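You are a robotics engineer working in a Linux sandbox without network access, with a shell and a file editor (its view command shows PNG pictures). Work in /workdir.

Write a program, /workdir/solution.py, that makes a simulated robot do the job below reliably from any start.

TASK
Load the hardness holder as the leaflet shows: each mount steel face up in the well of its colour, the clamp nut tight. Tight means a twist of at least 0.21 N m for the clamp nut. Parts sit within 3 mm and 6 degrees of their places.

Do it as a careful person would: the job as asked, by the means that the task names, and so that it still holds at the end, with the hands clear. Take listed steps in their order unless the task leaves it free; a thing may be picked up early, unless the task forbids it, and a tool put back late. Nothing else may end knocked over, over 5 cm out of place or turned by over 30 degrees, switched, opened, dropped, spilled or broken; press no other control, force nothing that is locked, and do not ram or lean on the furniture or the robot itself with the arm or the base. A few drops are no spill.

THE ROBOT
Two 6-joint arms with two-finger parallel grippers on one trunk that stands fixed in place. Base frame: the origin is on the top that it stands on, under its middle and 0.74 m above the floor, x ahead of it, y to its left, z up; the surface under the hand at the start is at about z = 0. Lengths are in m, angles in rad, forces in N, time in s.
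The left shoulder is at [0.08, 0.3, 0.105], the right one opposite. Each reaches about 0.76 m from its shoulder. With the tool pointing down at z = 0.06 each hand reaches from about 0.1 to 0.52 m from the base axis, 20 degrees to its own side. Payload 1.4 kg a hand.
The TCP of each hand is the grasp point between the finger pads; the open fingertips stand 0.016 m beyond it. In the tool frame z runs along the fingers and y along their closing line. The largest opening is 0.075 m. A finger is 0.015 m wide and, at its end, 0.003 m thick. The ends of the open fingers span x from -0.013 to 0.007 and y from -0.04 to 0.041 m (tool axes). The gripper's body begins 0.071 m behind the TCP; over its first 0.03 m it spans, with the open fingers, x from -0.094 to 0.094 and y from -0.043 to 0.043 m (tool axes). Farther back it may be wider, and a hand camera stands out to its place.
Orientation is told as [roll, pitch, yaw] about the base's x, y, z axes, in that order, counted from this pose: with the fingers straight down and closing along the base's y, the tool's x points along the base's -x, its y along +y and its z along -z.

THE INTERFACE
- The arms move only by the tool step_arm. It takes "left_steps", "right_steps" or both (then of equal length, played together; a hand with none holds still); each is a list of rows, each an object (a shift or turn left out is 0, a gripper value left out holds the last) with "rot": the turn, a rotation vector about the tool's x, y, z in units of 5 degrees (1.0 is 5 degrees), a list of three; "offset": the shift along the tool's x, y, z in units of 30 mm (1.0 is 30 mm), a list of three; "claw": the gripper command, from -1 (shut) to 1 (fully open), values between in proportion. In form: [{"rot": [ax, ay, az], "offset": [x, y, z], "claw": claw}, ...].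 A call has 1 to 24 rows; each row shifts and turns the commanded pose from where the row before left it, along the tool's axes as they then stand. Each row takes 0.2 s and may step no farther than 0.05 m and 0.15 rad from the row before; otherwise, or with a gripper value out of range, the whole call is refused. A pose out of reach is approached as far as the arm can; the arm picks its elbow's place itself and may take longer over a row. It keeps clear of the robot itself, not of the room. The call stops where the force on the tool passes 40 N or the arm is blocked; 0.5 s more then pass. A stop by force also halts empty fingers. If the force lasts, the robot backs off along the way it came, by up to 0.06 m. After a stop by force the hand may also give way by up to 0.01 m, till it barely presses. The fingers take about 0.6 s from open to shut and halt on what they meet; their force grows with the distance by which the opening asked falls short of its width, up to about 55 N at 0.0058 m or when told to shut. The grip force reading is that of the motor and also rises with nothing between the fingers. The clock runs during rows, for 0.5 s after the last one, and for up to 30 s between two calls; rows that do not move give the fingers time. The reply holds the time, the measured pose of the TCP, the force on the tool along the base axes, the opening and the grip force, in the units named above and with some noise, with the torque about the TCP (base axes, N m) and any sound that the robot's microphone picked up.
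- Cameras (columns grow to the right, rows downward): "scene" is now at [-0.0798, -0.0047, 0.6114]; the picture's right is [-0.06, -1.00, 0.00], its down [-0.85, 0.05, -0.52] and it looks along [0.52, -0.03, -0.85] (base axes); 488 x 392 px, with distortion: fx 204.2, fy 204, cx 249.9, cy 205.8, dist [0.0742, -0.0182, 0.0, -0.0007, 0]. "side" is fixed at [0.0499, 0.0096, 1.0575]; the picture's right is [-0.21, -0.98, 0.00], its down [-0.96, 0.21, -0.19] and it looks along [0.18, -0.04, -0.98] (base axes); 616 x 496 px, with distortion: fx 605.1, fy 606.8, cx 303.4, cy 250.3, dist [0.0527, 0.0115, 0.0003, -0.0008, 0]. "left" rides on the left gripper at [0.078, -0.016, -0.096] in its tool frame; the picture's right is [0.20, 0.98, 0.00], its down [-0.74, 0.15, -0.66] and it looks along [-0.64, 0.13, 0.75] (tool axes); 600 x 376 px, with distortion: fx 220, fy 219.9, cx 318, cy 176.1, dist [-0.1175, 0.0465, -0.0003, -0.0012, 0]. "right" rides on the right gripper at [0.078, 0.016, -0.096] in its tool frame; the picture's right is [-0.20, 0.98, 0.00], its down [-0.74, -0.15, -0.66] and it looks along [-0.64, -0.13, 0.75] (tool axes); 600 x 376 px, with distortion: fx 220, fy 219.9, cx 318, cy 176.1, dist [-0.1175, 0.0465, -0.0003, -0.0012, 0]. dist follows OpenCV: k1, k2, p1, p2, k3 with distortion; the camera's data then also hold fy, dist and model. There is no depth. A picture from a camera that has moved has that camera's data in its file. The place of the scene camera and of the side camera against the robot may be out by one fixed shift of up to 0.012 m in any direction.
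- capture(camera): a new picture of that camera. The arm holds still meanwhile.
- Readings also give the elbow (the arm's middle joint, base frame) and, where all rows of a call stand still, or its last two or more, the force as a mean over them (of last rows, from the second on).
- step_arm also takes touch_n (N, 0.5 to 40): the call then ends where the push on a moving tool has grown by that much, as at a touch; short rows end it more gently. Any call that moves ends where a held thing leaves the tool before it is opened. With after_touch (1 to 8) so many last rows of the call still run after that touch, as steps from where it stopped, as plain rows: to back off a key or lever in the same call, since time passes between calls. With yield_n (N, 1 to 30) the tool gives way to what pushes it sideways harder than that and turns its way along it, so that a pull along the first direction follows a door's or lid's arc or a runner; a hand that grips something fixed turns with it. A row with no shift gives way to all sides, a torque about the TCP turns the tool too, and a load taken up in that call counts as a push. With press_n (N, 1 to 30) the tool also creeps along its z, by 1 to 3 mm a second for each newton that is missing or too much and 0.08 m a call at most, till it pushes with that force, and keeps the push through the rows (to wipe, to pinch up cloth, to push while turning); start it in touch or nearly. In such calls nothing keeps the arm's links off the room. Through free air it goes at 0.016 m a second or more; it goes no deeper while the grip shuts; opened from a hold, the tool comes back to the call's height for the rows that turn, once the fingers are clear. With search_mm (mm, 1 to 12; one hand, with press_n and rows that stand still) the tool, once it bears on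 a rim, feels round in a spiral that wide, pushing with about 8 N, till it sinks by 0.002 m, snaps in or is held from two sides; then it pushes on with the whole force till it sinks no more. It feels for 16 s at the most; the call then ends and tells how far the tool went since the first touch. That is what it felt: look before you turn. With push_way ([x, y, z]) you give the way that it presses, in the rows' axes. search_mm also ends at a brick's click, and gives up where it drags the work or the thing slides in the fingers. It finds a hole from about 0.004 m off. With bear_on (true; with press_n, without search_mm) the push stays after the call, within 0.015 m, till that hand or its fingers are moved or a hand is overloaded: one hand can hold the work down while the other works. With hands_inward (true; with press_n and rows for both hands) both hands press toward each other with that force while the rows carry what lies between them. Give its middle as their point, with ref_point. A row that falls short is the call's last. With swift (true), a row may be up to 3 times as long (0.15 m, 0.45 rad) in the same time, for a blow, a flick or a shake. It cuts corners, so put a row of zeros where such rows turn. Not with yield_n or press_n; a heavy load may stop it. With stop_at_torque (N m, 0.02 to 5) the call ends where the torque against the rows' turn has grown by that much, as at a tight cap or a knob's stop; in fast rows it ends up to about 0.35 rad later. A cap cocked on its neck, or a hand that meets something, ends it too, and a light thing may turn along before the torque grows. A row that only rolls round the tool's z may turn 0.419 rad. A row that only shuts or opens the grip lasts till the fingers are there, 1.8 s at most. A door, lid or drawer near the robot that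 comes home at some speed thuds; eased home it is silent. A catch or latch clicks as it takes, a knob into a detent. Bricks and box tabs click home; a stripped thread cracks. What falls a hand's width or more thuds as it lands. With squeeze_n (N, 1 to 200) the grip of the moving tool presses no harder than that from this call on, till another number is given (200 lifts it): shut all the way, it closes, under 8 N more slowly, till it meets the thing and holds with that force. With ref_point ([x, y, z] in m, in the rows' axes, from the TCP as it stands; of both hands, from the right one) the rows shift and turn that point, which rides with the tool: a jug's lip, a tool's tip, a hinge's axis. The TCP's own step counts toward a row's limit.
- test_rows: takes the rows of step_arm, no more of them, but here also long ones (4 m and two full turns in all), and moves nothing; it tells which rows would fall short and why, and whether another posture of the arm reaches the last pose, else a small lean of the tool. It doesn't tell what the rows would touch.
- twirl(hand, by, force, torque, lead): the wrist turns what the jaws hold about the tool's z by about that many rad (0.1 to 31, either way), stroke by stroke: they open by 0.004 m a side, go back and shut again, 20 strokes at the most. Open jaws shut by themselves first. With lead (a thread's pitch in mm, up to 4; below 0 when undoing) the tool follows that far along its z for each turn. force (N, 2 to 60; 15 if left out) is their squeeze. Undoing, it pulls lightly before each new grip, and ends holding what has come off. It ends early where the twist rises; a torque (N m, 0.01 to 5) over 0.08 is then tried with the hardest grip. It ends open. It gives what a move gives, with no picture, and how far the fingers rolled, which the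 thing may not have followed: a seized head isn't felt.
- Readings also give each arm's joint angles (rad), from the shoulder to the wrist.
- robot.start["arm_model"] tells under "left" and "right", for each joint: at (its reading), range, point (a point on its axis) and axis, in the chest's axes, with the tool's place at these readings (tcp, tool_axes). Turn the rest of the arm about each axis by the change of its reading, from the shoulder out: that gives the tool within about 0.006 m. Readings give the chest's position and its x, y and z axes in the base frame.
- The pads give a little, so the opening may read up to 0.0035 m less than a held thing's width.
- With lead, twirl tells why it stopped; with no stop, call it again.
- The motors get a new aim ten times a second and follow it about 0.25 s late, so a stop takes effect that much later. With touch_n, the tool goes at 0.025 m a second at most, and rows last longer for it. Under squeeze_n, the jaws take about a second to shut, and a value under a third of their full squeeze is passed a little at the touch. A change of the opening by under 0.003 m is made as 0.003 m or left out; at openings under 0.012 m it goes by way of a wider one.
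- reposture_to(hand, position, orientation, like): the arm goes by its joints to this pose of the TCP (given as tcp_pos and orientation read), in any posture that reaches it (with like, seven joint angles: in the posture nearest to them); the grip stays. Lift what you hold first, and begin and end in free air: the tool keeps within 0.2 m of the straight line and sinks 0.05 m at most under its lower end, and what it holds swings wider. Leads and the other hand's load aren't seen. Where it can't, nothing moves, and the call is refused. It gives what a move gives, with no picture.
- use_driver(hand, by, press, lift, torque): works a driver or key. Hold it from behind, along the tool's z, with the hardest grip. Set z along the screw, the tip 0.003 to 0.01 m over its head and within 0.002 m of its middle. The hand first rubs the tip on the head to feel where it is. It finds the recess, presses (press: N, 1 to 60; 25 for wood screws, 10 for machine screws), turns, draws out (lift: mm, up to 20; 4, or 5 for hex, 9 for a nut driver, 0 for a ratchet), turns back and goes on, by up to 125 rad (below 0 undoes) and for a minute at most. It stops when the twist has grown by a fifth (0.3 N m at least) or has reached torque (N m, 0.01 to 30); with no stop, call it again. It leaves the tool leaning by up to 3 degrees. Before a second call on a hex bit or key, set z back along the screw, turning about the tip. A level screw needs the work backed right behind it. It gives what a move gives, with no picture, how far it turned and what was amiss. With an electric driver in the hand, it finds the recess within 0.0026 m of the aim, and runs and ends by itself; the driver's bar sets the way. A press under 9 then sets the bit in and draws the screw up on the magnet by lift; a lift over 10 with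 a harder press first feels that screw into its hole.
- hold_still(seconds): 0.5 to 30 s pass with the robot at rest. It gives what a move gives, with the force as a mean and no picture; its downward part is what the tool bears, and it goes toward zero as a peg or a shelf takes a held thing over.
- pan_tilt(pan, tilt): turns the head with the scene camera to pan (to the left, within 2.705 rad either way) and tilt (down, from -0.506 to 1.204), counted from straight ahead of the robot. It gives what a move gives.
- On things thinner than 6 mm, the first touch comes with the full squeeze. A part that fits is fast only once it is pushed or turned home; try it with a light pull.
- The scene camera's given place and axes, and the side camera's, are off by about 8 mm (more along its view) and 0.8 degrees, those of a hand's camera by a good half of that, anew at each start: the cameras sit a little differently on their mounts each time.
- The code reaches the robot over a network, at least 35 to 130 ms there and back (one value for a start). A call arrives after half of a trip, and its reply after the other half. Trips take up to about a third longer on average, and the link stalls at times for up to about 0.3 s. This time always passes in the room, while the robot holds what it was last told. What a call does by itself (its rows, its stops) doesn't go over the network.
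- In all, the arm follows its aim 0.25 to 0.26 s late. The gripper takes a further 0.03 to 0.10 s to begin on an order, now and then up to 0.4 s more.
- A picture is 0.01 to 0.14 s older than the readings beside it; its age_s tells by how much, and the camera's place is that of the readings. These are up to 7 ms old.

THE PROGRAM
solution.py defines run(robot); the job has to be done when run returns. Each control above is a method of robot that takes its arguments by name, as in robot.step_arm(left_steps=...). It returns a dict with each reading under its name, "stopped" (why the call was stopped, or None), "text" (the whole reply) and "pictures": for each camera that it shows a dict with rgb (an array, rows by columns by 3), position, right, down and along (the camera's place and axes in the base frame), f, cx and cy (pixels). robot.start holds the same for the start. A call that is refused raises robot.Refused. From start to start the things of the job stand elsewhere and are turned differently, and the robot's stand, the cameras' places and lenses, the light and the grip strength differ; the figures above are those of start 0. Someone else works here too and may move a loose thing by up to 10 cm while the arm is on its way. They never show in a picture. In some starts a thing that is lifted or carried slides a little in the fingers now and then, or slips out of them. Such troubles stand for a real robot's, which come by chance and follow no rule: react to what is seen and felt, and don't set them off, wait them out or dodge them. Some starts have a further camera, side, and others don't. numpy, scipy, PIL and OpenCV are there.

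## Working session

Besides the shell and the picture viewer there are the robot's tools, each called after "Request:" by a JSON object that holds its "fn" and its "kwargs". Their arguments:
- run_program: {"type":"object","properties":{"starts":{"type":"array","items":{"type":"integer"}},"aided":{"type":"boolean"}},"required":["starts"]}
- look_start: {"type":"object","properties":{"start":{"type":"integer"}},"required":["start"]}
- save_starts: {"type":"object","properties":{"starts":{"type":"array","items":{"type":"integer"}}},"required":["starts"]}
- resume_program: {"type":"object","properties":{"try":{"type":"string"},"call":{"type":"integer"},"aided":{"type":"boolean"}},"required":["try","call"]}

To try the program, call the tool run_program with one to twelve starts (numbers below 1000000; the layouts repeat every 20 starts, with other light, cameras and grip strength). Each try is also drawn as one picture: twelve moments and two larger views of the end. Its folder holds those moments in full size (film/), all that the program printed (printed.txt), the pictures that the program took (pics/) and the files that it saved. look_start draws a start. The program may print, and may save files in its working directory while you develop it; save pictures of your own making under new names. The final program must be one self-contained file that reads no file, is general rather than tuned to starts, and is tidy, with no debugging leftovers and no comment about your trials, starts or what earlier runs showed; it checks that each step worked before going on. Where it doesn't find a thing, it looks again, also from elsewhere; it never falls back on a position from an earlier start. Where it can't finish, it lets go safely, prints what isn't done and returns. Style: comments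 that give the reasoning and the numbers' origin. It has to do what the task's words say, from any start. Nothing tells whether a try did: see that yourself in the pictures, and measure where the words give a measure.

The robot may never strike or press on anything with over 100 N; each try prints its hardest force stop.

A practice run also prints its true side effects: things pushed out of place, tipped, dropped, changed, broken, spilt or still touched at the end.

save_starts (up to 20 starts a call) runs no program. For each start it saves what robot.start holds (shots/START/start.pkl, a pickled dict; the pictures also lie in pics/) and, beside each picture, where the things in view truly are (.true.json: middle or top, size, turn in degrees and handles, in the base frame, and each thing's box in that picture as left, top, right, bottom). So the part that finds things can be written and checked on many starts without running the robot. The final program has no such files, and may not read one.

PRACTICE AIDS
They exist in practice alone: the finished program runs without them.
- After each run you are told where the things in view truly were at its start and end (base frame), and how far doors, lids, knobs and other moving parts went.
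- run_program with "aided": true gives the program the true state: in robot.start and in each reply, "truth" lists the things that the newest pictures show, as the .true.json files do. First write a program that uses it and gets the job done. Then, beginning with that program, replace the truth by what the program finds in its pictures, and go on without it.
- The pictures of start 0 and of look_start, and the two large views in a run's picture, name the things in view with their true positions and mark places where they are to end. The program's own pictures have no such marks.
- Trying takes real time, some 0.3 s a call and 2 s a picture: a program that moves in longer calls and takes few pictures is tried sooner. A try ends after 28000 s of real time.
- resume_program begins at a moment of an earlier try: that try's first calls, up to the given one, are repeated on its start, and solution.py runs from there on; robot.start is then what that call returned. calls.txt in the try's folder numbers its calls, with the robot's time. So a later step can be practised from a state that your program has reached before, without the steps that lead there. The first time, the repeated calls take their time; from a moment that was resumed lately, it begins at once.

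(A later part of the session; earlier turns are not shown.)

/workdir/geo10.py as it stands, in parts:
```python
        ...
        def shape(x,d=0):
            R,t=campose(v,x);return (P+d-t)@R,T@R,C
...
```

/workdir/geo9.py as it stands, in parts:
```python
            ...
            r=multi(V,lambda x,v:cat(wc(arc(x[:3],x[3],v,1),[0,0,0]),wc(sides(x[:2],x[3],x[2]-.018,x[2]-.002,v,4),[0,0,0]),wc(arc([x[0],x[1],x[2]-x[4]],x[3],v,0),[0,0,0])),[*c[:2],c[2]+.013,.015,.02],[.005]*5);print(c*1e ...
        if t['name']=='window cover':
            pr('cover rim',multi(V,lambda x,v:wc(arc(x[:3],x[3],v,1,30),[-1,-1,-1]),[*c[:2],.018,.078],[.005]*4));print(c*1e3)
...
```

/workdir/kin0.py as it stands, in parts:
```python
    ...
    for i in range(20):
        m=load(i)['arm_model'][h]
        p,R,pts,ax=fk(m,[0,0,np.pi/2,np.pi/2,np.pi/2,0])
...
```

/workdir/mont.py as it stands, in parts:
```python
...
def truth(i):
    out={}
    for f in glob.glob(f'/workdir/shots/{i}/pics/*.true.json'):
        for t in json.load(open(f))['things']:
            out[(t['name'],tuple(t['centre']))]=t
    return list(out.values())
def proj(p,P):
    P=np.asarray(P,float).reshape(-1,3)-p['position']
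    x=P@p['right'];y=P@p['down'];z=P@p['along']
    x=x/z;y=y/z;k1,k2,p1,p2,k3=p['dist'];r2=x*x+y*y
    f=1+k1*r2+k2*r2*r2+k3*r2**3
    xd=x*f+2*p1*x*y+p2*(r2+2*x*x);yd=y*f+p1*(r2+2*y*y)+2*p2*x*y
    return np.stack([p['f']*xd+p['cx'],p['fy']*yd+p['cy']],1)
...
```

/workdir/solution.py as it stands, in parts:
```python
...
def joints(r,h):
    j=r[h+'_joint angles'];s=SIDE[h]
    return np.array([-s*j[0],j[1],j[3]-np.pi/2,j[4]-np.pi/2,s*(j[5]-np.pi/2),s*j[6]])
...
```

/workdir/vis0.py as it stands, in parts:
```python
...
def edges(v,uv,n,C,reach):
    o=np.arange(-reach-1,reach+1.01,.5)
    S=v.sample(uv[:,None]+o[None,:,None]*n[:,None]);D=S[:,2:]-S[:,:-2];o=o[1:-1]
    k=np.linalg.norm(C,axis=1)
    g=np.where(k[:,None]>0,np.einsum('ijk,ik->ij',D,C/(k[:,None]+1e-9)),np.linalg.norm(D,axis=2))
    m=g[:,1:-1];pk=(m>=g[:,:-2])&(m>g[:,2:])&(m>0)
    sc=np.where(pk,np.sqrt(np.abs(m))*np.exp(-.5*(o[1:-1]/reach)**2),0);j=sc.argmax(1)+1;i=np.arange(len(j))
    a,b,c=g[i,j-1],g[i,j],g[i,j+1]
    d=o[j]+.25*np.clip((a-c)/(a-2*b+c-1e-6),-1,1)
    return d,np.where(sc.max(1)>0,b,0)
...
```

View /workdir/v/b.png

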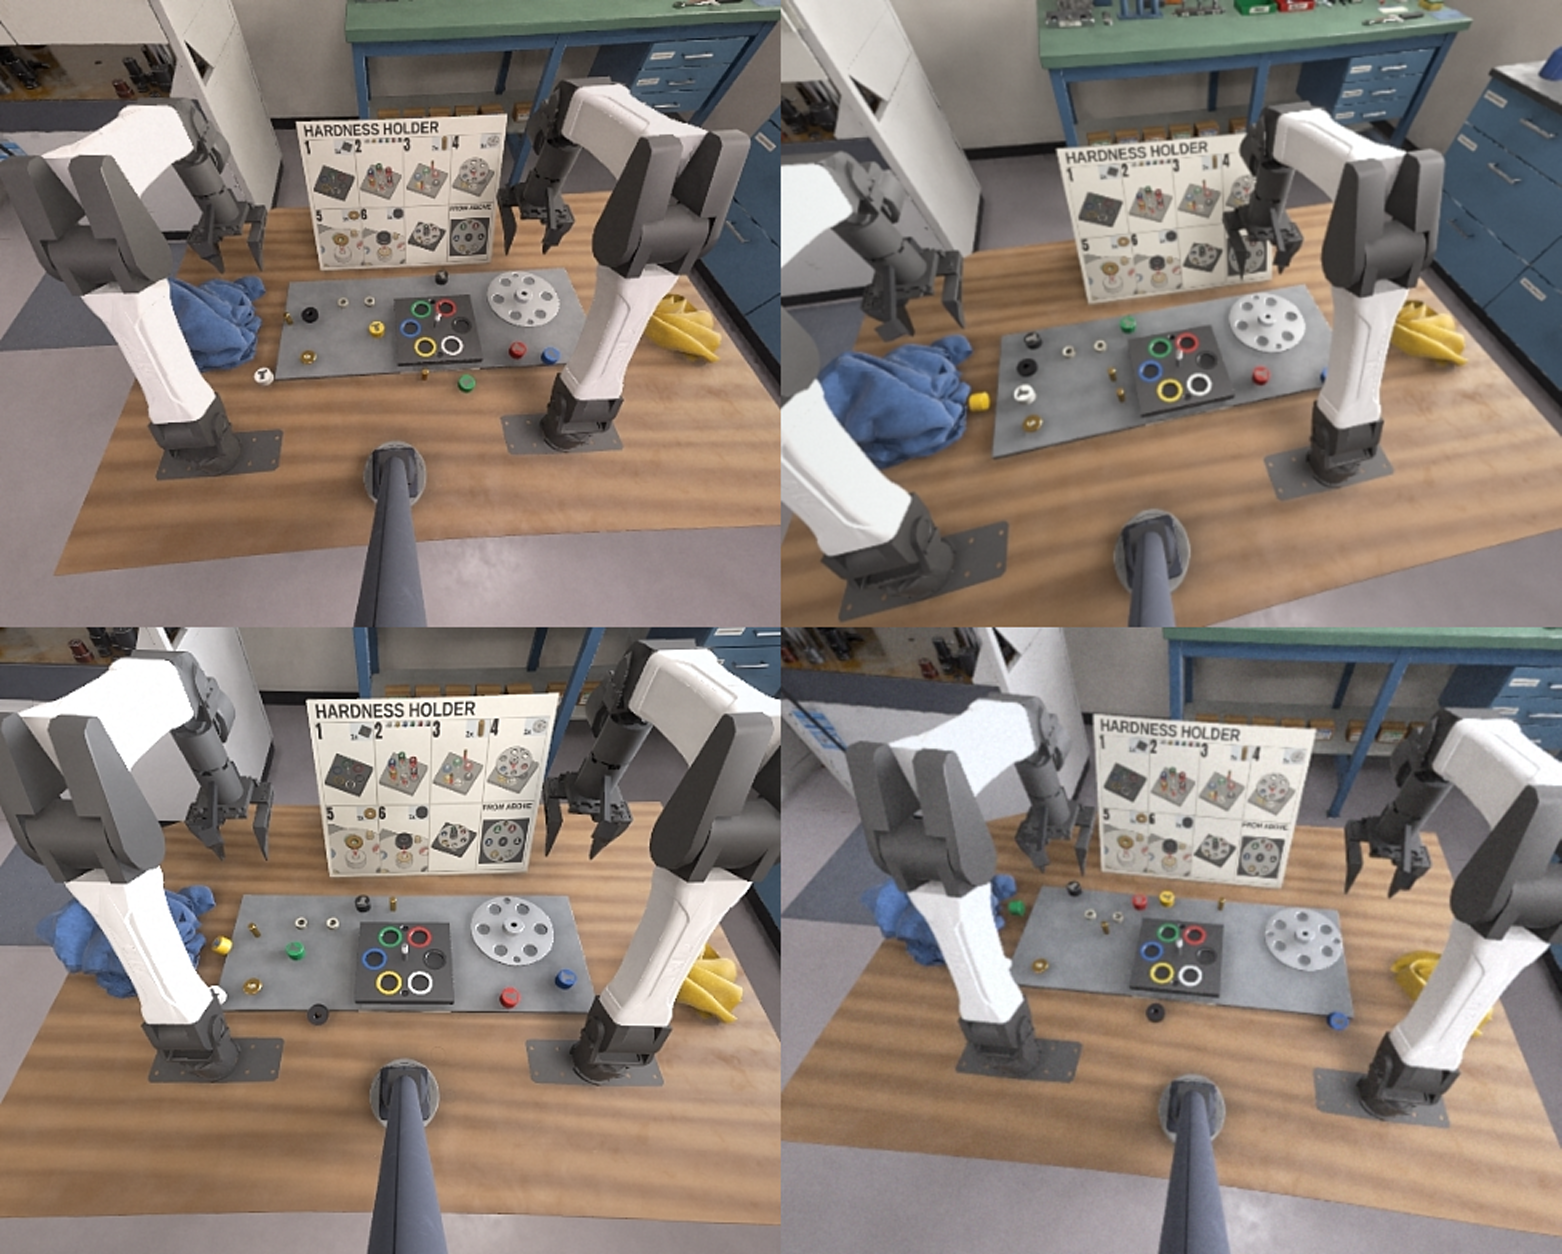

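```bash
mkdir -p /workdir/src && cd /workdir/src && cat > a_geom.py <<'EOF'
"""Load the hardness holder as its leaflet shows.

Order of work: six mounts, two guide pins, window cover, washer, clamp nut.

The arms are soft and their readings are off by degrees, so nothing is done on readings alone.
Each hand camera is calibrated against its own fingers, and every picture is matched against the
known edges of the holder and its board. That keeps an error model of each arm up to date, and a
part, the fingers and the part's seat are always measured in one and the same picture.

Unless said otherwise, lengths are in m and poses are in the holder's frame: origin on the table
under the stud, x towards the leaflet, z up. Sizes of things were measured in camera pictures.
"""
import itertools

import cv2
import numpy as np
from scipy.spatial.transform import Rotation

# ------------------------------------------------------------------------------------------------
# Geometry and kinematics
# ------------------------------------------------------------------------------------------------

UP = np.array([0., 0., 1.])
DOWN = np.diag([-1., 1., -1.])      # tool axes with the fingers down and closing along y
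SIDE = {'left': 1, 'right': -1}

# The chain of robot.start['arm_model'], written as six turns about coordinate axes, each followed
# by a link. The limits are the model's ranges in these angles, less a margin for the joints' lag.
JOINT_AXES = (2, 1, 1, 1, 0, 2)
LINKS = np.array([[.02, 0, 0], [0, 0, .264], [.245, 0, .06], [0, 0, -.074], [0, 0, 0],
                  [-.044, 0, -.1663]])
JOINT_LOW = np.array([-2.3, -1.47, -1.48, -3.04, -1.47, -2.0])
JOINT_HIGH = np.array([2.3, 1.99, 1.0, -.085, 1.47, 2.0])


def unit(v):
    return v / (np.linalg.norm(v, axis=-1, keepdims=True) + 1e-12)


def wrap(angle, period=2 * np.pi):
    return (angle + period / 2) % period - period / 2


def turn(axis, angle):
    """Rotation matrices about a coordinate axis, for any array of angles."""
    c, s = np.cos(angle), np.sin(angle)
    i, j = (axis + 1) % 3, (axis + 2) % 3
    R = np.zeros(np.shape(angle) + (3, 3))
    R[..., axis, axis] = 1
    R[..., i, i], R[..., i, j], R[..., j, i], R[..., j, j] = c, -s, s, c
    return R


def rotation(vector):
    return cv2.Rodrigues(np.array(vector, float))[0]


def rotation_vector(R):
    return Rotation.from_matrix(R).as_rotvec()


def apply(R, v):
    return np.einsum('...ij,...j->...i', R, v)


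def transposed(R):
    return np.swapaxes(R, -1, -2)


def tipped_to(axis):
    """The smallest rotation that takes the vertical to this axis."""
    across = np.cross(UP, axis) + [1e-9, 0, 0]
    return rotation(unit(across) * np.arccos(np.clip(axis[2], -1, 1)))


def chain(q):
    """Tool pose, joint places and joint axes from the arm's shoulder, for arrays of postures."""
    p, R, places, axes = np.zeros(q.shape[:-1] + (3,)), np.eye(3), [], []
    for j, axis in enumerate(JOINT_AXES):
        R = R @ turn(axis, q[..., j])
        places.append(p)
        axes.append(R[..., axis])
        p = p + R @ LINKS[j]
    return p, R @ DOWN, np.stack(places, -2), np.stack(axes, -2)


def inverse(p, R):
    """Elbow-up joint angles for tool poses, and how far (m) each lies inside the arm's reach."""
    wrist = p - R @ DOWN @ LINKS[5]
    swing = np.arctan2(wrist[..., 1], wrist[..., 0])
    M = turn(2, -swing) @ R @ DOWN
    pitch = np.arctan2(M[..., 0, 2], M[..., 2, 2])
    u = np.hypot(wrist[..., 0], wrist[..., 1]) - LINKS[0, 0] - LINKS[3, 2] * np.sin(pitch)
    v = wrist[..., 2] - LINKS[3, 2] * np.cos(pitch)
    upper, fore, d = LINKS[1, 2], np.linalg.norm(LINKS[2]), np.hypot(u, v)
    lift = np.arctan2(u, v) - np.arccos(np.clip(
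        (upper ** 2 + d ** 2 - fore ** 2) / (2 * upper * d), -1, 1))
    elbow = np.arccos(np.clip((d ** 2 - upper ** 2 - fore ** 2) / (2 * upper * fore), -1, 1)) \
        - np.arctan2(LINKS[2, 0], LINKS[2, 2])
    q = np.stack([swing, lift, elbow, pitch - lift - elbow,
                  -np.arcsin(np.clip(M[..., 1, 2], -1, 1)),
                  np.arctan2(M[..., 1, 0], M[..., 1, 1])], -1)
    return q, upper + fore - d


def joint_margin(q):
    return np.minimum(q - JOINT_LOW, JOINT_HIGH - q).min(-1)


def gravity_torques(q):
    """Rough joint loads (N m); they only give the shape of the links' sag, whose size is fitted."""
    _, R, places, axes = chain(q)
    centres = [(places[..., j, :] + places[..., j + 1, :]) / 2 for j in (1, 2, 3)]
    centres += [places[..., 4, :] + depth * R[..., 2] for depth in (.02, .07)]
    torques = np.zeros(q.shape)
    for link, (centre, mass) in enumerate(zip(centres, (1.3, 1.0, .4, .35, .6)), 2):
        arm = centre[..., None, :] - places[..., :link, :]
        torques[..., :link] += 9.81 * mass * (axes[..., :link, 1] * arm[..., 0]
                                              - axes[..., :link, 0] * arm[..., 1])
    return torques


EOF
cat > b_vision.py <<'EOF'
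# ------------------------------------------------------------------------------------------------
# Fitting known edges to pictures
# ------------------------------------------------------------------------------------------------
# An edge model is an array of rows: point (3), tangent (3), and the colour step (3) that is met on
# crossing from the tangent's left to its right as the camera sees it. A step of zero means "any".

ANY = (0, 0, 0)


def arc(centre, radius, angles, step=ANY):
    c, s = np.cos(angles), np.sin(angles)
    return np.c_[centre + radius * np.c_[c, s, 0 * c], -s, c, 0 * c, np.tile(step, (len(c), 1))]


def circle(centre, radius, count, step=ANY):
    return arc(centre, radius, np.arange(count) * 2 * np.pi / count, step)


def line(a, b, count, step=ANY, ends=(.05, .95)):
    along = np.subtract(b, a)
    return np.c_[a + np.linspace(*ends, count)[:, None] * along,
                 np.tile([*unit(along), *step], (count, 1))]


def moved(edges, p, R):
    return np.c_[edges[:, :3] @ R.T + p, edges[:, 3:6] @ R.T, edges[:, 6:]]


class View:
    """A picture with its lens, its camera's pose (p, R) and a mask of what the gripper hides."""

    def __init__(self, picture):
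        self.image = cv2.GaussianBlur(picture['rgb'].astype(np.float32), (0, 0), .7)
        self.size = np.array(self.image.shape[1::-1])
        self.focal = np.array([picture['f'], picture.get('fy', picture['f'])], float)
        self.centre = np.array([picture['cx'], picture['cy']], float)
        self.dist = np.array(picture.get('dist', np.zeros(5)), float)
        self.p = np.array(picture['position'], float)
        axes = np.array([picture['right'], picture['down'], picture['along']]).T
        self.R = Rotation.from_matrix(axes).as_matrix()
        self.mask = np.zeros(self.image.shape[:2], np.uint8)

    def project(self, points):
        local = (points - self.p) @ self.R
        xy = np.clip(local[..., :2] / np.maximum(local[..., 2:], 1e-3), -3, 3)
        x, y = xy[..., 0], xy[..., 1]
        k1, k2, p1, p2, k3 = self.dist
        r2 = x * x + y * y
        radial = 1 + r2 * (k1 + r2 * (k2 + r2 * k3))
        return self.centre + self.focal * np.stack(
            [x * radial + 2 * p1 * x * y + p2 * (r2 + 2 * x * x),
             y * radial + p1 * (r2 + 2 * y * y) + 2 * p2 * x * y], -1)

    def sample(self, pixels, image=None):
        pixels = np.clip(pixels, -9, 9999).astype(np.float32)
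        return cv2.remap(self.image if image is None else image, pixels[..., 0], pixels[..., 1],
                         cv2.INTER_LINEAR, borderMode=cv2.BORDER_REPLICATE)

    def shows(self, points, border=3):
        """Which points lie in the picture and not behind the gripper."""
        pixels = self.project(points)
        inside = ((pixels > border) & (pixels < self.size - 1 - border)).all(-1)
        inside &= (points - self.p) @ self.R[:, 2] > .02
        column, row = np.moveaxis(np.clip(pixels + .5, 0, self.size - 1).astype(int), -1, 0)
        return inside & (self.mask[row, column] == 0)

    def normals(self, edges):
        pixels = self.project(edges[:, :3])
        along = unit(self.project(edges[:, :3] + 1e-4 * edges[:, 3:6]) - pixels)
        return pixels, np.c_[-along[:, 1], along[:, 0]]

    def plan_view(self, low, high, z, pitch):
        """The picture redrawn on the level plane z: the grid's points and their colours."""
        x, y = np.meshgrid(*[np.arange(a, b, pitch) for a, b in zip(low, high)], indexing='ij')
        points = np.stack([x, y, np.full(x.shape, z)], -1)
        return points, self.sample(self.project(points))

    def find_edges(self, pixels, normals, steps, reach):
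        """Offset (px) along each normal to the likeliest edge within reach, and its strength."""
        offsets = np.arange(-reach - 1, reach + 1.01, .5)
        strips = self.sample(pixels[:, None] + offsets[:, None] * normals[:, None])
        change = strips[:, 2:] - strips[:, :-2]
        slope = np.where(steps.any(1)[:, None], np.einsum('ijk,ik->ij', change, unit(steps)),
                         np.linalg.norm(change, axis=2))
        before, here, after = slope[:, :-2], slope[:, 1:-1], slope[:, 2:]
        offsets = offsets[2:-2]
        merit = ((here >= before) & (here > after) & (here > 0)) * np.sqrt(np.abs(here)) \
            * np.exp(-.5 * (offsets / reach) ** 2)
        best = np.arange(len(pixels)), merit.argmax(1)
        a, b, c = before[best], here[best], after[best]
        peak = offsets[best[1]] + .25 * np.clip((a - c) / (a - 2 * b + c - 1e-6), -1, 1)
        return peak, np.where(merit.max(1) > 0, b, 0)


class Fit:
    """Robust Gauss-Newton fit of an edge model to a picture.

    model(z) gives the edges for parameters z, which are scaled to a unit normal prior; it may move
    the view's camera as well. usable(points) tells which points can be seen. The search narrows
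    through the given reaches (px). Afterwards `support` is the share of usable points that lie on
    an edge, and the camera stands where model(self.z) puts it.
    """

    def __init__(self, view, model, count, reaches, usable=None, start=None):
        self.z = np.zeros(count) if start is None else start
        self.information, self.support, self.used = np.eye(count), 0., 0
        for reach in reaches:
            edges = model(self.z)
            seen = (usable or view.shows)(edges[:, :3])
            self.used, self.in_view = seen.sum(), seen.mean()
            if self.used < 6:
                self.support = 0.
                return
            pixels, normals = view.normals(edges[seen])
            offset, strength = view.find_edges(pixels, normals, edges[seen, 6:], reach)
            J = np.stack([((view.project(model(self.z + 1e-3 * e)[seen, :3]) - pixels)
                           * normals).sum(1) * 1e3 for e in np.eye(count)], 1)
            # Picture grain makes steps of up to about 3 grey levels a pixel; 10 is a clear edge.
            trust = (strength > 3) * strength ** 2 / (strength ** 2 + 100)
            change = np.zeros(count)
            for scale in reach * np.array([.6, .4, .25, .25]):
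                miss = offset - J @ change
                weight = trust / (1 + (miss / scale) ** 2) ** 2
                self.information = J.T @ (J * weight[:, None]) + np.eye(count)
                change += np.linalg.solve(self.information,
                                          J.T @ (weight * miss) - change - self.z)
            self.z = self.z + change
            self.support = np.mean(np.exp(-.5 * ((offset - J @ change) / .8) ** 2)
                                   * np.clip((strength - 2) / 5, 0, 1))
        model(self.z)


EOF
cat > c_world.py <<'EOF'
# ------------------------------------------------------------------------------------------------
# The holder, its board and the parts
# ------------------------------------------------------------------------------------------------

# Boxes as (low x, low y, high x, high y, top).
BOARD = (-.0898, -.33, .1595, .33, .010)
PLATE = (-.08, -.085, .08, .085, .030)
# Upright cylinders as (x, y, radius, top): the stud, two empty pin stands and the washer's stand.
STUD = (0., 0., .005, .079)
STANDS = [(.085, .14, .0108, .0205), (.085, .20, .0108, .0205), (-.05, .265, .0108, .018)]
WELL_CIRCLE, RING_INNER, RING_OUTER, WELL_FLOOR = .054, .0162, .0216, .020
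PIN_CIRCLE, PIN_HOLE, PIN_FLOOR = .066, .0065, .016
# The wells' colours (RGB), counter-clockwise from 30 degrees.
COLOURS = {'green': (60, 160, 90), 'blue': (70, 120, 200), 'yellow': (240, 200, 60),
           'white': (240, 240, 240), 'black': (40, 40, 40), 'red': (210, 70, 70)}
WELLS = {name: turn(2, np.radians(30 + 60 * k)) @ [WELL_CIRCLE, 0, PLATE[4]]
         for k, name in enumerate(COLOURS)}
PLATE_GREY = 80
BRIGHT_RINGS = [name for name in COLOURS if name != 'black']


def fixture_edges(eye):
    """The edges of holder and board that stand out cleanly when seen from this place."""
    edges = []
    for name in BRIGHT_RINGS:
        step = np.subtract(COLOURS[name], PLATE_GREY)
        edges += [circle(WELLS[name], RING_OUTER, 40, -step),
                  circle(WELLS[name], RING_INNER, 28, step)]
    # Only edges that fall away from the camera: at the others a side face and its shadow blur
    # together. The board is grey and the table is brown, hence a step from blue to red.
    for (x0, y0, x1, y1, top), step, spacing in ((PLATE, ANY, .006), (BOARD, (1, 0, -1), .007)):
        corners = np.array([[x1, y1, top], [x0, y1, top], [x0, y0, top], [x1, y0, top]])
        for a, b in zip(corners, np.roll(corners, -1, 0)):
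            if unit(np.cross(b - a, UP)) @ (eye - a) < -.005:
                edges.append(line(a, b, int(np.linalg.norm(b - a) / spacing), step))
    for x, y, radius, top in STANDS[:2]:
        away = np.arctan2(y - eye[1], x - eye[0])
        edges.append(arc([x, y, top], radius, away + np.linspace(-1.3, 1.3, 10), (-1, -1, -1)))
    return np.vstack(edges)


def inside(box, xy, margin=0.):
    return ((xy[..., :2] > np.subtract(box[:2], margin))
            & (xy[..., :2] < np.add(box[2:4], margin))).all(-1)


def ground(xy):
    """Height of the plate, the board or the table at these places."""
    return np.where(inside(PLATE, xy), PLATE[4], np.where(inside(BOARD, xy), BOARD[4], 0.))


def behind_cylinder(eye, points, centre, axis, radius, height):
    """Which points a cylinder hides from the eye."""
    start, rays = eye - centre, points - eye
    rise = rays @ axis
    caps = (np.array([[-.5], [.5]]) * height - start @ axis) / np.where(rise == 0, 1e-9, rise)
    enter, leave = np.maximum(caps.min(0), 0), np.minimum(caps.max(0), .995)
    start, rays = start - (start @ axis) * axis, rays - rise[:, None] * axis
    nearest = np.clip(-(rays @ start) / ((rays ** 2).sum(1) + 1e-12), enter, leave)
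    return (enter < leave) & (np.linalg.norm(start + nearest[:, None] * rays, axis=1) < radius)


def behind_plate(eye, points):
    low, high = np.array([*PLATE[:2], 0]), np.array([*PLATE[2:4], PLATE[4] - .001])
    faces = (np.array([low, high])[:, None] - eye) / (points - eye + 1e-12)
    return faces.min(0).max(1) < np.minimum(faces.max(0).min(1), .99)


class Part:
    """A loose part. Its pose (p, R) has p in its middle and z along its axis; None if unknown."""

    def __init__(self, name, kind, radius, height, colour):
        self.name, self.kind, self.radius, self.height = name, kind, radius, height
        self.colour = colour
        self.p = self.R = None
        self.seated = False

    def solids(self):
        """The cylinders that it is made of: middle's height in its own frame, radius, height."""
        if self.kind == 'cover':
            return [((COVER_PLATE - self.height) / 2, COVER_RADIUS, COVER_PLATE),
                    (0., self.radius, self.height)]
        return [(0., self.radius, self.height)]

    def rise(self, R):
        """Height of its middle over its lowest point."""
        cosine = np.abs(R[..., 2, 2])
        return self.radius * np.sqrt(np.maximum(1 - cosine ** 2, 0)) + self.height / 2 * cosine


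COVER_RADIUS, COVER_PLATE = .078, .0045


class World:
    """What is known of the parts, and the two questions asked of it: hidden? and how clear?"""

    def __init__(self):
        self.mounts = [Part(name + ' mount', 'mount', .015, .020, name) for name in COLOURS]
        self.pins = [Part(name + ' guide pin', 'pin', .006, .034, 'brass')
                     for name in ('first', 'second')]
        self.cover = Part('window cover', 'cover', .015, .020, 'white')    # the size of its boss
        self.washer = Part('washer', 'washer', .014, .004, 'brass')
        self.nut = Part('clamp nut', 'nut', .0165, .016, 'black')
        self.parts = self.mounts + self.pins + [self.cover, self.washer, self.nut]
        self.posts = [STUD] + STANDS

    def cylinders(self, but=()):
        """Middle, axis, radius and height of everything round."""
        for x, y, radius, top in self.posts:
            yield np.array([x, y, top / 2]), UP, radius, top
        for part in self.parts:
            if part.p is not None and part not in but:
                for z, radius, height in part.solids():
                    yield part.p + z * part.R[:, 2], part.R[:, 2], radius, height

    def hidden(self, eye, points, but=()):
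        hidden = behind_plate(eye, points)
        for centre, axis, radius, height in self.cylinders(but):
            # A point on the cylinder's own rim is not behind it.
            own = np.linalg.norm(np.cross(points - centre, axis), axis=1) - radius
            own = (np.abs(own) < 3e-4) & (np.abs((points - centre) @ axis) < height / 2 + 3e-4)
            hidden |= behind_cylinder(eye, points, centre, axis, radius + .0015, height) & ~own
        return hidden

    def clearance(self, points, but=()):
        """Distance of points from the nearest thing, below zero inside it.

        Height counts double: it is held more surely than place, and a touch from above is mild.
        """
        def gap(aside, above):
            return np.where((aside > 0) & (above > 0), np.hypot(aside, 2 * above),
                            np.maximum(aside, 2 * above))

        x, y, z = np.moveaxis(points, -1, 0)
        # The leaflet stands 2 cm or more behind the board and leans back by 27 degrees.
        clear = np.minimum(2 * z, BOARD[2] + .02 + .5 * z - x)
        for x0, y0, x1, y1, top in (BOARD, PLATE):
            aside = np.maximum(np.maximum(x0 - x, x - x1), np.maximum(y0 - y, y - y1))
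            clear = np.minimum(clear, gap(aside, z - top))
        for centre, axis, radius, height in self.cylinders(but):
            offset = points - centre
            along = offset @ axis
            aside = np.sqrt(np.maximum((offset ** 2).sum(-1) - along ** 2, 0)) - radius
            if abs(axis[2]) > .98:
                clear = np.minimum(clear, gap(aside, offset[..., 2] - height / 2))
            else:
                clear = np.minimum(clear, np.maximum(aside, np.abs(along) - height / 2))
        return clear


def over_clutter(points):
    """Height of points over the heaps of cloth that may lie 5 cm or more off the board's ends."""
    beyond = np.abs(points[..., 1]) - BOARD[3] - .05
    return points[..., 2] - np.minimum(1.5 * beyond, np.where(points[..., 1] > 0, .15, .06))


def find_rings(view, low, high, yaws, slack):
    """Look for the five bright rings in their pattern, over the given stretch of the table.

    Each ring may lie up to `slack` grid steps off its place in the pattern. Gives the rings'
    middles, the pattern's turn and a merit from 0 to 1.
    """
    pitch = .002
    points, image = view.plan_view(low, high, PLATE[4], pitch)
    radius = np.hypot(*np.mgrid[-13:14, -13:14]) * pitch
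    off = np.abs(radius - (RING_INNER + RING_OUTER) / 2)
    band, beside = off < .0025, (off > .004) & (off < .008)
    ringness = cv2.filter2D(image, -1, (band / band.sum() - beside / beside.sum()))
    ringness *= view.shows(points)[..., None]
    maps = []
    for name in BRIGHT_RINGS:
        # Only the part of the response that has the ring's own colour counts.
        own = ringness @ unit(np.subtract(COLOURS[name], PLATE_GREY))
        own = np.maximum(own - np.sqrt(np.maximum((ringness ** 2).sum(-1) - own ** 2, 0)), 0)
        maps.append((own / (own + 20)).astype(np.float32))
    window = np.ones((2 * slack + 1,) * 2)
    loose = [cv2.dilate(m, window) for m in maps]
    best = (-1,)
    for yaw in yaws:
        shifts = [np.round((turn(2, yaw) @ WELLS[name])[:2] / pitch).astype(int)
                  for name in BRIGHT_RINGS]
        total = np.mean([np.roll(m, -shift, (0, 1)) for m, shift in zip(loose, shifts)], 0)
        if total.max() > best[0]:
            best = total.max(), yaw, np.add(np.unravel_index(total.argmax(), total.shape), shifts)
    merit, yaw, cells = best
    middles = []
    for m, cell in zip(maps, cells):
        near = (cell + np.argwhere(window) - slack) % m.shape
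        middles.append(points[tuple(near[m[tuple(near.T)].argmax()])])
    return np.array(middles), yaw, merit


def locate_holder(picture):
    """The holder's place and turn in the robot's frame from a scene picture, or None."""
    view = View(picture)
    middles, yaw, merit = find_rings(view, (.05, -.5), (.65, .5), np.radians(range(0, 360, 3)), 1)
    if merit < .25:
        return None
    pattern = np.array([WELLS[name] for name in BRIGHT_RINGS])
    origin = (middles - pattern @ turn(2, yaw).T).mean(0)
    edges = fixture_edges(turn(2, -yaw) @ (view.p - origin))

    def pose(z):
        return origin + [.005 * z[0], .005 * z[1], 0], turn(2, yaw + .05 * z[2])

    return pose(Fit(view, lambda z: moved(edges, *pose(z)), 3, (4, 3, 2, 2)).z)


EOF
cat > d_arm.py <<'EOF'
# ------------------------------------------------------------------------------------------------
# An arm that knows where its fingers truly are
# ------------------------------------------------------------------------------------------------

WIDEST = .075
# The right hand's camera as specified (columns: right, down, along); the left is its mirror image.
CAMERA_PLACE = np.array([.078, .016, -.096])
CAMERA_AXES = np.array([[-.2030, .9792, 0], [-.7386, -.1530, -.6566], [-.6429, -.1332, .7543]]).T
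# Corners of the two fingers, as x, y outwards from the pad, z. In order: tip, two kinks and root
# of the outer front edge; both ends of the back edge; both ends of the inner front edge.
FINGERS = 1e-3 * np.array([
    [[6.5, 2.4, 14.6], [6.7, 7.3, -13.7], [6.7, 24.7, -55.5], [8.4, 23.6, -62.1],
     [-10.3, -.3, 8.3], [-48., 1.4, -41.6], [6.3, -.7, 11.8], [6.1, 3.5, -62.1]],
    [[6.6, 2.5, 14.6], [6.6, 7.4, -13.2], [6.2, 23.2, -50.2], [4.7, 24.8, -62.9],
     [-6.9, -.1, 12.], [-51.3, 2.2, -38.1], [4.5, .4, 15.], [5.5, 4.5, -62.]]])
# The finger's cross-sections for clearance, as z, back x, thickness.
FINGER_SECTIONS = 1e-3 * np.array([[15, -5, 3], [8, -10, 4], [0, -16, 5], [-14, -27, 7.5],
                                   [-28, -38, 14], [-42, -49, 20], [-60, -52, 25]])

# A joint stays behind its aim by about this much (rad) when moving up or down; refined as it moves.
JOINT_LAG = 1e-3 * np.array([[5, 20, 22, 27, 22, 18], [-6, -28, -22, -29, -22, -18]])
BACKLASH = .0022
# The unknowns of an arm's error model and their spread: joint zeros, sag per load at joints 2 to 5,
# shift of the base, shift of the tool, and a rest that changes from posture to posture.
ZEROS, SAG, BASE, TOOL, REST = (slice(*ends) for ends in
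                                ((0, 6), (6, 10), (10, 13), (13, 16), (16, 22)))
ERROR_SPREAD = 1e-3 * np.array([20, 25, 25, 50, 50, 50, 1.5, 3, 12, 12, 10, 10, 5, 1.5, 1.5, 1.5,
                                2, 2, 2, 4, 4, 4])
USUAL_SAG = 1e-3 * np.array([1, 3, 12, 12])


class Interrupted(Exception):
    """A move ended early, so the step that it belonged to has to begin again."""


def gripper_points(gap):
    """Points on the fingers, and on the body and the camera behind them, in the tool's frame."""
    fingers = [(x, side * (gap / 2 + out), z) for z, back, thick in FINGER_SECTIONS
               for side in (1, -1) for x, out in ((.007, 0), (.007, thick), (back, 0),
                                                  (back / 2, thick / 2))]
    body = [(x, y, z) for x, wide in ((-.094, .043), (-.045, .062), (0, .062), (.045, .043),
                                      (.094, .043))
            for y in (-wide, 0, wide) for z in (-.071, -.11)]
    return np.array(fingers), np.array(body)


class Arm:
    """One arm with its gripper and camera. Postures q are joint readings; poses are true ones."""

    def __init__(self, robot, hand, world, origin, heading):
        self.robot, self.hand, self.world, self.side = robot, hand, world, SIDE[hand]
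        self.shoulder = np.array([.06, .3 * self.side, .105])    # in the robot's frame
        self.heading, self.foot = heading.T, heading.T @ (self.shoulder - origin)
        self.lag, self.play, self.q = JOINT_LAG.copy(), np.zeros(6), None
        self.read(robot.start)
        self.aim = self.q.copy()
        self.held = self.grip = None        # the part in the fingers and its pose in the tool
        self.anchored = False
        # The readings are nearly right in the start posture, whatever the joints' zeros are.
        tip, _, places, axes = chain(self.q)
        spread = np.diag(ERROR_SPREAD)
        spread[BASE, ZEROS] = -self.heading @ np.cross(axes, tip - places).T * ERROR_SPREAD[ZEROS]
        self.errors, self.covariance = np.zeros(len(spread)), spread @ spread.T
        self.errors[SAG] = USUAL_SAG
        self.errors[BASE] = self.heading @ tip + self.foot - self.pose()[0]
        self.q_seen = self.q
        mirror = np.diag([1, -self.side, 1])
        self.camera_place = mirror @ CAMERA_PLACE
        self.camera_axes = Rotation.from_matrix(
            mirror @ CAMERA_AXES @ np.diag([-self.side, 1, 1])).as_matrix()

    # -- the error model --

    def read(self, reply):
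        def reading(name):
            return np.array(reply[self.hand + '_' + name], float)

        R = Rotation.from_euler('xyz', reading('orientation')).as_matrix() @ DOWN
        q = inverse(reading('tcp_pos') - self.shoulder, R)[0]
        if self.q is not None:
            self.play = np.clip(self.play + (q - self.q) / BACKLASH, -1, 1)
        self.q, self.gap, self.reply = q, float(reading('finger_gap')), reply
        self.force, self.torque = reading('contact_force'), reading('torque')

    def offsets(self, errors, torques, play):
        """True joint angles less their readings."""
        return (errors[ZEROS] + errors[REST] + np.r_[0, errors[SAG], 0] * torques
                - BACKLASH * play)

    def pose(self, q=None, errors=None, torques=None):
        """The tool's true pose, now or in other postures."""
        q, play = (self.q, self.play) if q is None else (q, 0)
        errors = self.errors if errors is None else errors
        torques = gravity_torques(q) if torques is None else torques
        p, R = chain(q + self.offsets(errors, torques, play))[:2]
        return ((p + R @ errors[TOOL]) @ self.heading.T + self.foot + errors[BASE],
                self.heading @ R)

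    def solve(self, p, R):
        """Postures for true tool poses, and how far (about rad) each keeps from the limits."""
        R = self.heading.T @ R
        p = (p - self.foot - self.errors[BASE]) @ self.heading - R @ self.errors[TOOL]
        q, spare = inverse(p, R)
        q = q - self.offsets(self.errors, gravity_torques(q), 0)
        return q, np.minimum(joint_margin(q), 20 * (spare - .006))

    # -- seeing --

    def finger_corners(self):
        return (FINGERS + [0, self.gap / 2, 0]) * [[[1, -self.side, 1]], [[1, self.side, 1]]]

    def calibrate_camera(self, picture):
        """Find how the camera sits on the gripper, from the outline of the open fingers."""
        view = View(picture)
        edges = np.vstack([line(corners[a], corners[b], count, ends=ends)
                           for corners in self.finger_corners()
                           for a, b, count, ends in ((1, 0, 8, (.05, .9)), (2, 1, 10, (.1, .9)),
                                                     (3, 2, 3, (.2, .8)), (4, 5, 14, (.05, .9)),
                                                     (6, 4, 3, (.15, .85)))])
        view.p, view.R = self.camera_place, self.camera_axes
        # The mount is off by up to 12 mm, which is many pixels so near: try all shifts first.
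        shifts = np.array(list(itertools.product(np.arange(-.014, .0141, .002), repeat=3)))
        pixels, normals = view.project(edges[:, :3] - shifts[:, None]), view.normals(edges)[1]
        soft = cv2.GaussianBlur(view.image, (0, 0), 1.2)
        slope = np.linalg.norm(view.sample(pixels + normals, soft)
                               - view.sample(pixels - normals, soft), axis=-1)
        shift = shifts[(slope / (slope + 12)).mean(1).argmax()]

        def model(z):
            view.p = self.camera_place + .005 * z[:3]
            view.R = self.camera_axes @ rotation(.005 * z[3:])
            return edges

        Fit(view, model, 6, (4, 3, 2, 2), start=np.r_[shift / .005, 0, 0, 0])
        self.camera_place, self.camera_axes = view.p, view.R

    def mask_gripper(self, view):
        view.p, view.R = self.camera_place, self.camera_axes
        for corners in self.finger_corners():
            back_root = corners[5] * [1, 1, 0] + [0, 0, -.07]
            for faces in (corners[[0, 1, 4, 5, 6, 7]], [*corners[[1, 2, 3, 5, 7]], back_root]):
                outline = cv2.convexHull(view.project(np.array(faces)).round().astype(np.int32))
                cv2.fillConvexPoly(view.mask, outline, 1)
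        view.mask[int(view.project(np.array([-.05, 0, -.062]))[1]):] = 1
        view.mask = cv2.dilate(view.mask, np.ones((7, 7)))

    def look(self):
        """Take a picture, and let holder and board in it correct the arm's error model."""
        view = View(self.robot.capture(camera=self.hand)['pictures'][self.hand])
        self.mask_gripper(view)
        # The rest error is forgotten over a move of about 0.3 rad, and a little at every picture.
        fade = np.ones(len(self.errors))
        fade[REST] = .9 * np.exp(-np.linalg.norm(self.q - self.q_seen) / .3)
        self.errors, self.q_seen = self.errors * fade, self.q
        self.covariance = (self.covariance * np.outer(fade, fade)
                           + np.diag((1 - fade ** 2 + 1e-5) * ERROR_SPREAD ** 2))
        spread, torques = np.linalg.cholesky(self.covariance), gravity_torques(self.q)

        def place_camera(z):
            p, R = self.pose(errors=self.errors + spread @ z, torques=torques)
            view.p, view.R = p + R @ self.camera_place, R @ self.camera_axes

        def model(z):
            place_camera(z)
            return edges

        def usable(points):
            near = np.linalg.norm(points - view.p, axis=1) < .5
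            return view.shows(points) & near & ~self.world.hidden(view.p, points)

        start, reaches = np.zeros(len(spread)), (5, 3, 2, 2)
        place_camera(start)
        self.carry_along()
        edges = fixture_edges(view.p)
        if not self.anchored:
            start, reaches = self.first_guess(view, place_camera), (8, 6, 4, 3, 2, 2)
        fit = Fit(view, model, len(spread), reaches, usable, start)
        view.trusted = fit.support > .45 and fit.used > (30 if self.anchored else 200)
        view.fit = fit
        if view.trusted:
            self.errors = self.errors + spread @ fit.z
            self.covariance = spread @ np.linalg.solve(fit.information, spread.T)
            self.anchored = True
        place_camera(np.zeros(len(spread)))
        self.carry_along()
        return view

    def first_guess(self, view, place_camera):
        """At first the camera may be off by 7 degrees: start from the pattern of the rings."""
        middles = find_rings(view, (-.16, -.16), (.16, .16), np.radians(range(-12, 13, 3)), 3)[0]
        pixels = view.project(middles)
        pattern = np.array([WELLS[name] for name in BRIGHT_RINGS])

        def miss(z):
            place_camera(z)
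            return (view.project(pattern) - pixels).ravel() / 2     # good to about 2 px

        z = np.zeros(len(self.errors))
        for _ in range(5):
            now = miss(z)
            J = np.stack([(miss(z + 1e-3 * e) - now) * 1e3 for e in np.eye(len(z))], 1)
            z = z - np.linalg.solve(J.T @ J + np.eye(len(z)), J.T @ now + z)
        return z

    def carry_along(self):
        if self.held:
            p, R = self.pose()
            self.held.p, self.held.R = p + R @ self.grip[0], R @ self.grip[1]

    # -- moving --

    def rows_to(self, aim, stride):
        """Rows that take the commanded pose to this posture, straight in the joints."""
        for count in itertools.count(1):
            p, R = chain(np.linspace(self.aim, aim, count + 1))[:2]
            shifts = apply(transposed(R[:-1]), p[1:] - p[:-1])
            turns = rotation_vector(transposed(R[:-1]) @ R[1:])
            if (np.linalg.norm(shifts, axis=1).max() < stride
                    and np.linalg.norm(turns, axis=1).max() < .145):
                self.aim = aim
                return [{'offset': list(shift / .03), 'rot': list(np.degrees(rot) / 5)}
                        for shift, rot in zip(shifts, turns)]

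    def send(self, rows, gap=None, **options):
        if gap is not None:
            rows = [dict(row, claw=float(np.clip(2 * gap / WIDEST - 1, -1, 1))) for row in rows]
        for first in range(0, len(rows), 24):
            reply = self.robot.step_arm(**{self.hand + '_steps': rows[first:first + 24]}, **options)
            self.read(reply)
            self.carry_along()
            if reply['stopped']:
                raise Interrupted(reply['stopped'])

    def follow(self, postures, stride=.035, gap=None, free=True, rest=2):
        """Go through these postures, leading each joint by what friction will hold it back.

        `stride` is the longest row, which sets the speed. In `free` air the lags are learnt anew.
        """
        rows, q, lead = [], self.q, self.aim - self.q
        travelled = np.zeros(6)
        for posture in postures:
            step = posture - q
            moving = np.abs(step) > .0012
            new_lead = np.where(moving, np.where(step > 0, self.lag[0], self.lag[1]), lead)
            # Wind the joints up first, so that they all set off together.
            if np.abs(new_lead - lead).max() > .01:
                rows += self.rows_to(q + lead + .9 * (new_lead - lead), .045)
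            q, lead = np.where(moving, posture, q), new_lead
            travelled = np.where(moving, step + travelled * (travelled * step > 0), travelled)
            rows += self.rows_to(q + lead, stride)
        self.send(rows + [{}] * rest, gap)
        if free:
            for j in np.flatnonzero(np.abs(travelled) > .003):
                way = int(travelled[j] < 0)
                seen = np.clip(self.aim[j] - self.q[j] - JOINT_LAG[way, j], -.02, .02)
                self.lag[way, j] += .6 * (JOINT_LAG[way, j] + seen - self.lag[way, j])

    def glide(self, p, R, **options):
        """Move the tool to a pose near by, along a straight line."""
        p0, R0 = self.pose()
        count = 1 + int(np.linalg.norm(p - p0) / .03)
        turned = rotation_vector(R0.T @ R)
        shares = np.arange(1, count + 1) / count
        q = self.solve(p0 + shares[:, None] * (p - p0),
                       R0 @ Rotation.from_rotvec(shares[:, None] * turned).as_matrix())[0]
        # A joint that sets off the other way must first take up its backlash.
        q = q + BACKLASH * np.clip((q - self.q) / BACKLASH + self.play, -1, 1)
        self.follow(np.clip(q, JOINT_LOW, JOINT_HIGH), **options)

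    def set_fingers(self, gap, **options):
        self.send([{}] * 3, gap, **options)

    def clearances(self, q, gap, but=(), load=None):
        """For postures: how clear the fingers are, and how clear all the rest is.

        `load` gives further points that ride with the tool, and `but` names parts to leave out.
        """
        p, R = self.pose(q)
        fingers, body = gripper_points(gap)
        if load is not None:
            body = np.vstack([body, load])
        fingers, body = (p[..., None, :] + points @ transposed(R) for points in (fingers, body))
        # The arm's own foot and upper arm, as a bent rod 45 mm in radius.
        elbow = chain(q)[2][..., 2, :] @ self.heading.T
        rod = np.concatenate([np.linspace(0 * elbow, elbow, 9, axis=-2),
                              np.linspace(0 * elbow, 0 * elbow - .1 * UP, 4, axis=-2)], -2)
        hand = np.concatenate([fingers[..., ::3, :], body], -2) - self.foot
        own = np.linalg.norm(hand[..., None, :] - rod[..., None, :, :], axis=-1).min((-1, -2))
        return (self.world.clearance(fingers, but).min(-1),
                np.minimum(self.world.clearance(body, but).min(-1), own - .045),
                np.minimum(over_clutter(fingers).min(-1), over_clutter(body).min(-1)))

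    def load(self):
        """Points on the rim of the held part, in the tool's frame."""
        if not self.held:
            return None
        rims = [circle([0, 0, z - height / 2], radius, 8 if radius < .02 else 24)
                for z, radius, height in self.held.solids()]
        return moved(np.vstack(rims), *self.grip)[:, :3]

    def travel(self, goal, gap=None):
        """Go to a posture: up, across at the lowest height that is clear, and down."""
        ends = np.array([self.q, goal])
        p, R = self.pose(ends)
        load, but = self.load(), [self.held]
        wide = max(self.gap, gap or 0)
        lowest = np.vstack([*gripper_points(wide)] + ([load] if self.held else []))
        bottom = (p[:, None] + lowest @ transposed(R))[..., 2].min(1)
        best = None
        # 55 mm passes over a standing pin even where nobody knew of one.
        for out, level in itertools.product((0, .06, .12), (.055, .075, .095, .12, .15, .18)):
            lifts = np.maximum(level - bottom, 0)[:, None] * UP
            way = self.solve(p + lifts, R)[0]
            outwards = out * unit((p - self.foot) * [1, 1, 0])
            way = np.vstack([way[:1], self.solve(p + lifts + outwards, R)[0][:2 * (out > 0)],
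                             way[1:]])
            way = np.clip(way, JOINT_LOW, JOINT_HIGH)
            samples = np.vstack([np.linspace(a, b, 14) for a, b in zip(way, way[1:])])
            fingers, rest, clutter = self.clearances(samples, wide, but, load)
            clear = np.minimum(np.minimum(fingers, rest), clutter + .02)
            # Near its ends the way need be no clearer than the ends themselves can be.
            merit = min(clear.min() + max(.02 - min(rest[0], rest[-1]), 0) * (level > .1), .02)
            merit -= .004 * level + .02 * out
            if best is None or merit > best[0]:
                best = merit, way
            if clear.min() >= .02:
                break
        self.follow([*best[1], goal], stride=.03 if self.held else .045, gap=gap)


EOF
cat > ../build.sh <<'EOF'
#!/bin/bash
# build.sh [dev file]: joins src into solution.py
cd /workdir; cat src/[a-w]_*.py > lib.py; if [ -n "$1" ]; then cat lib.py devlog.py $1 > solution.py; else cp lib.py solution.py; fi; python3 -m py_compile solution.py
EOF
chmod +x ../build.sh; cd ..; ./build.sh; cat > t1.py <<'EOF'
from lib import *
from mont import load,truth
import time,pickle
np.set_printoptions(precision=1,suppress=True,linewidth=200)
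class Fake:
    def __init__(s,st): s.start=st
for i in range(20):
    st=load(i);t=time.time();o,R=locate_holder(st['pictures']['scene'])
    H=[t for t in truth(i) if t['name']=='holder base'][0]['centre']
    w=World();out=[]
    for h in SIDE:
        a=Arm(Fake(st),h,w,o,R);c=a.camera_place.copy();A=a.camera_axes.copy();a.calibrate_camera(st['pictures'][h]);out+=[(a.camera_place-c)*1e3,rotation_vector(A.T@a.camera_axes)*1e3]
    print(i,(o-H)[:2]*1e3,'%.1f'%np.degrees(np.arctan2(R[1,0],R[0,0])),*out,'%.1fs'%(time.time()-t))
EOF
python3 t1.py
```

```text
0 [ 1.5 -0.4] 0.4 [ 2.4  0.7 -7.7] [ 1.  -1.2 -3.3] [-2.7 -4.  -0.3] [-1.8 -0.9 -1.8] 0.2s
1 [-2. 15.] 0.5 [ 4.1  0.9 -6.3] [-1.9  1.3  2.1] [-8.6 -2.1  8.2] [3.2 2.1 3.7] 0.2s
2 [-6.2 -6.3] 0.7 [-10.1   3.5   3.9] [-0.7  0.6  0.7] [-4.8 -0.7  6.6] [2.8 3.  6.2] 0.2s
3 [-5.3  8.7] 0.2 [-3.6  0.5  0.4] [-0.3  2.5  5.7] [-2.4 -1.3  1.6] [0.5 0.7 0.1] 0.2s
4 [-6.2 -6.3] 0.2 [-2.4 -1.5  1.2] [-1.9  2.   3.9] [-1.3  0.1  3.2] [ 0.9 -0.7 -2.4] 0.2s
5 [-9.4 -4.1] -1.2 [-6.4  2.5 -2.8] [-2.3 -0.  -1.2] [ 2.1  3.7 -2.6] [1.3 2.  4.5] 0.2s
6 [-4.   2.7] 0.3 [ 6.6  2.1 -3.8] [-0.   1.  -0.5] [ 4.5  0.9 -8.7] [-2.7 -0.8 -3.3] 0.2s
7 [ 0.5 -5.1] -0.6 [ 4.8  0.3 -5.6] [-0.3  1.   1.4] [-2.   1.1  1.3] [-1.1  1.1  0.9] 0.2s
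8 [ 3.7 -4.8] 0.3 [-5.8  0.  -0.7] [0.5 0.7 1.3] [-8.4 -3.4  2.2] [0.1 0.8 1.5] 0.2s
9 [-3.3  4. ] 0.2 [-1.4 -0.9 -2.4] [0.9 1.5 1.4] [ 2.1  4.1 -0.2] [ 1.7  1.1 -0.3] 0.2s
10 [1.5 6.1] -1.1 [ 1.6 -5.2 -5.1] [ 1.2 -1.6 -1.8] [-0.8 -0.8  1.7] [-1.6 -0.1 -0.7] 0.2s
11 [-4.8  2. ] -0.5 [-2.6 -3.3 -2.3] [ 1.1 -0.   0. ] [ 1.6  0.9 -1.2] [1.8 1.7 1.6] 0.2s
12 [-10.4  -0.1] 0.4 [ 5.1 -2.5 -1. ] [-0.8  1.1  0.5] [ 1.8 -1.5 -6.7] [1.7 1.3 3.8] 0.2s
13 [-12.1  -1.3] -0.6 [-0.7 -1.  -0.3] [-0.1 -0.8 -2.5] [-0.4  1.4 -4.5] [1.2 1.2 0.5] 0.2s
14 [-1.6  3.4] 0.0 [ 0.5 -2.7 -7.2] [ 1.1 -2.8 -5.9] [ 5.3  3.4 -6.9] [ 2.  -0.4 -1. ] 0.2s
15 [  5.2 -10.3] 0.7 [ 3.6 -3.7 -6.3] [-1.5  1.   1.6] [-12.9  -3.8   6.9] [-3. -1. -3.] 0.2s
16 [-2.1  1.1] 0.7 [-7.3  2.1  2. ] [0.8 1.6 2.3] [-3.7  1.1  6.5] [1.5 1.8 2.3] 0.2s
17 [ 5.  11.8] 0.4 [0.1 0.8 0.5] [0.7 0.9 0.4] [-1.5  1.8 -3.3] [ 0.2 -0.2 -2.5] 0.2s
18 [-18.6   4.7] 0.1 [  3.4   0.3 -11. ] [-2.5  2.2  2.5] [-1.8  1.9  1.4] [-1.5  0.8  1.4] 0.2s
19 [-20.3  15.3] 0.5 [-0.   0.4  1.1] [-1.1  2.6  4.2] [ 5.1 -2.7 -4.9] [ 1.4 -1.4 -3. ] 0.2s
```

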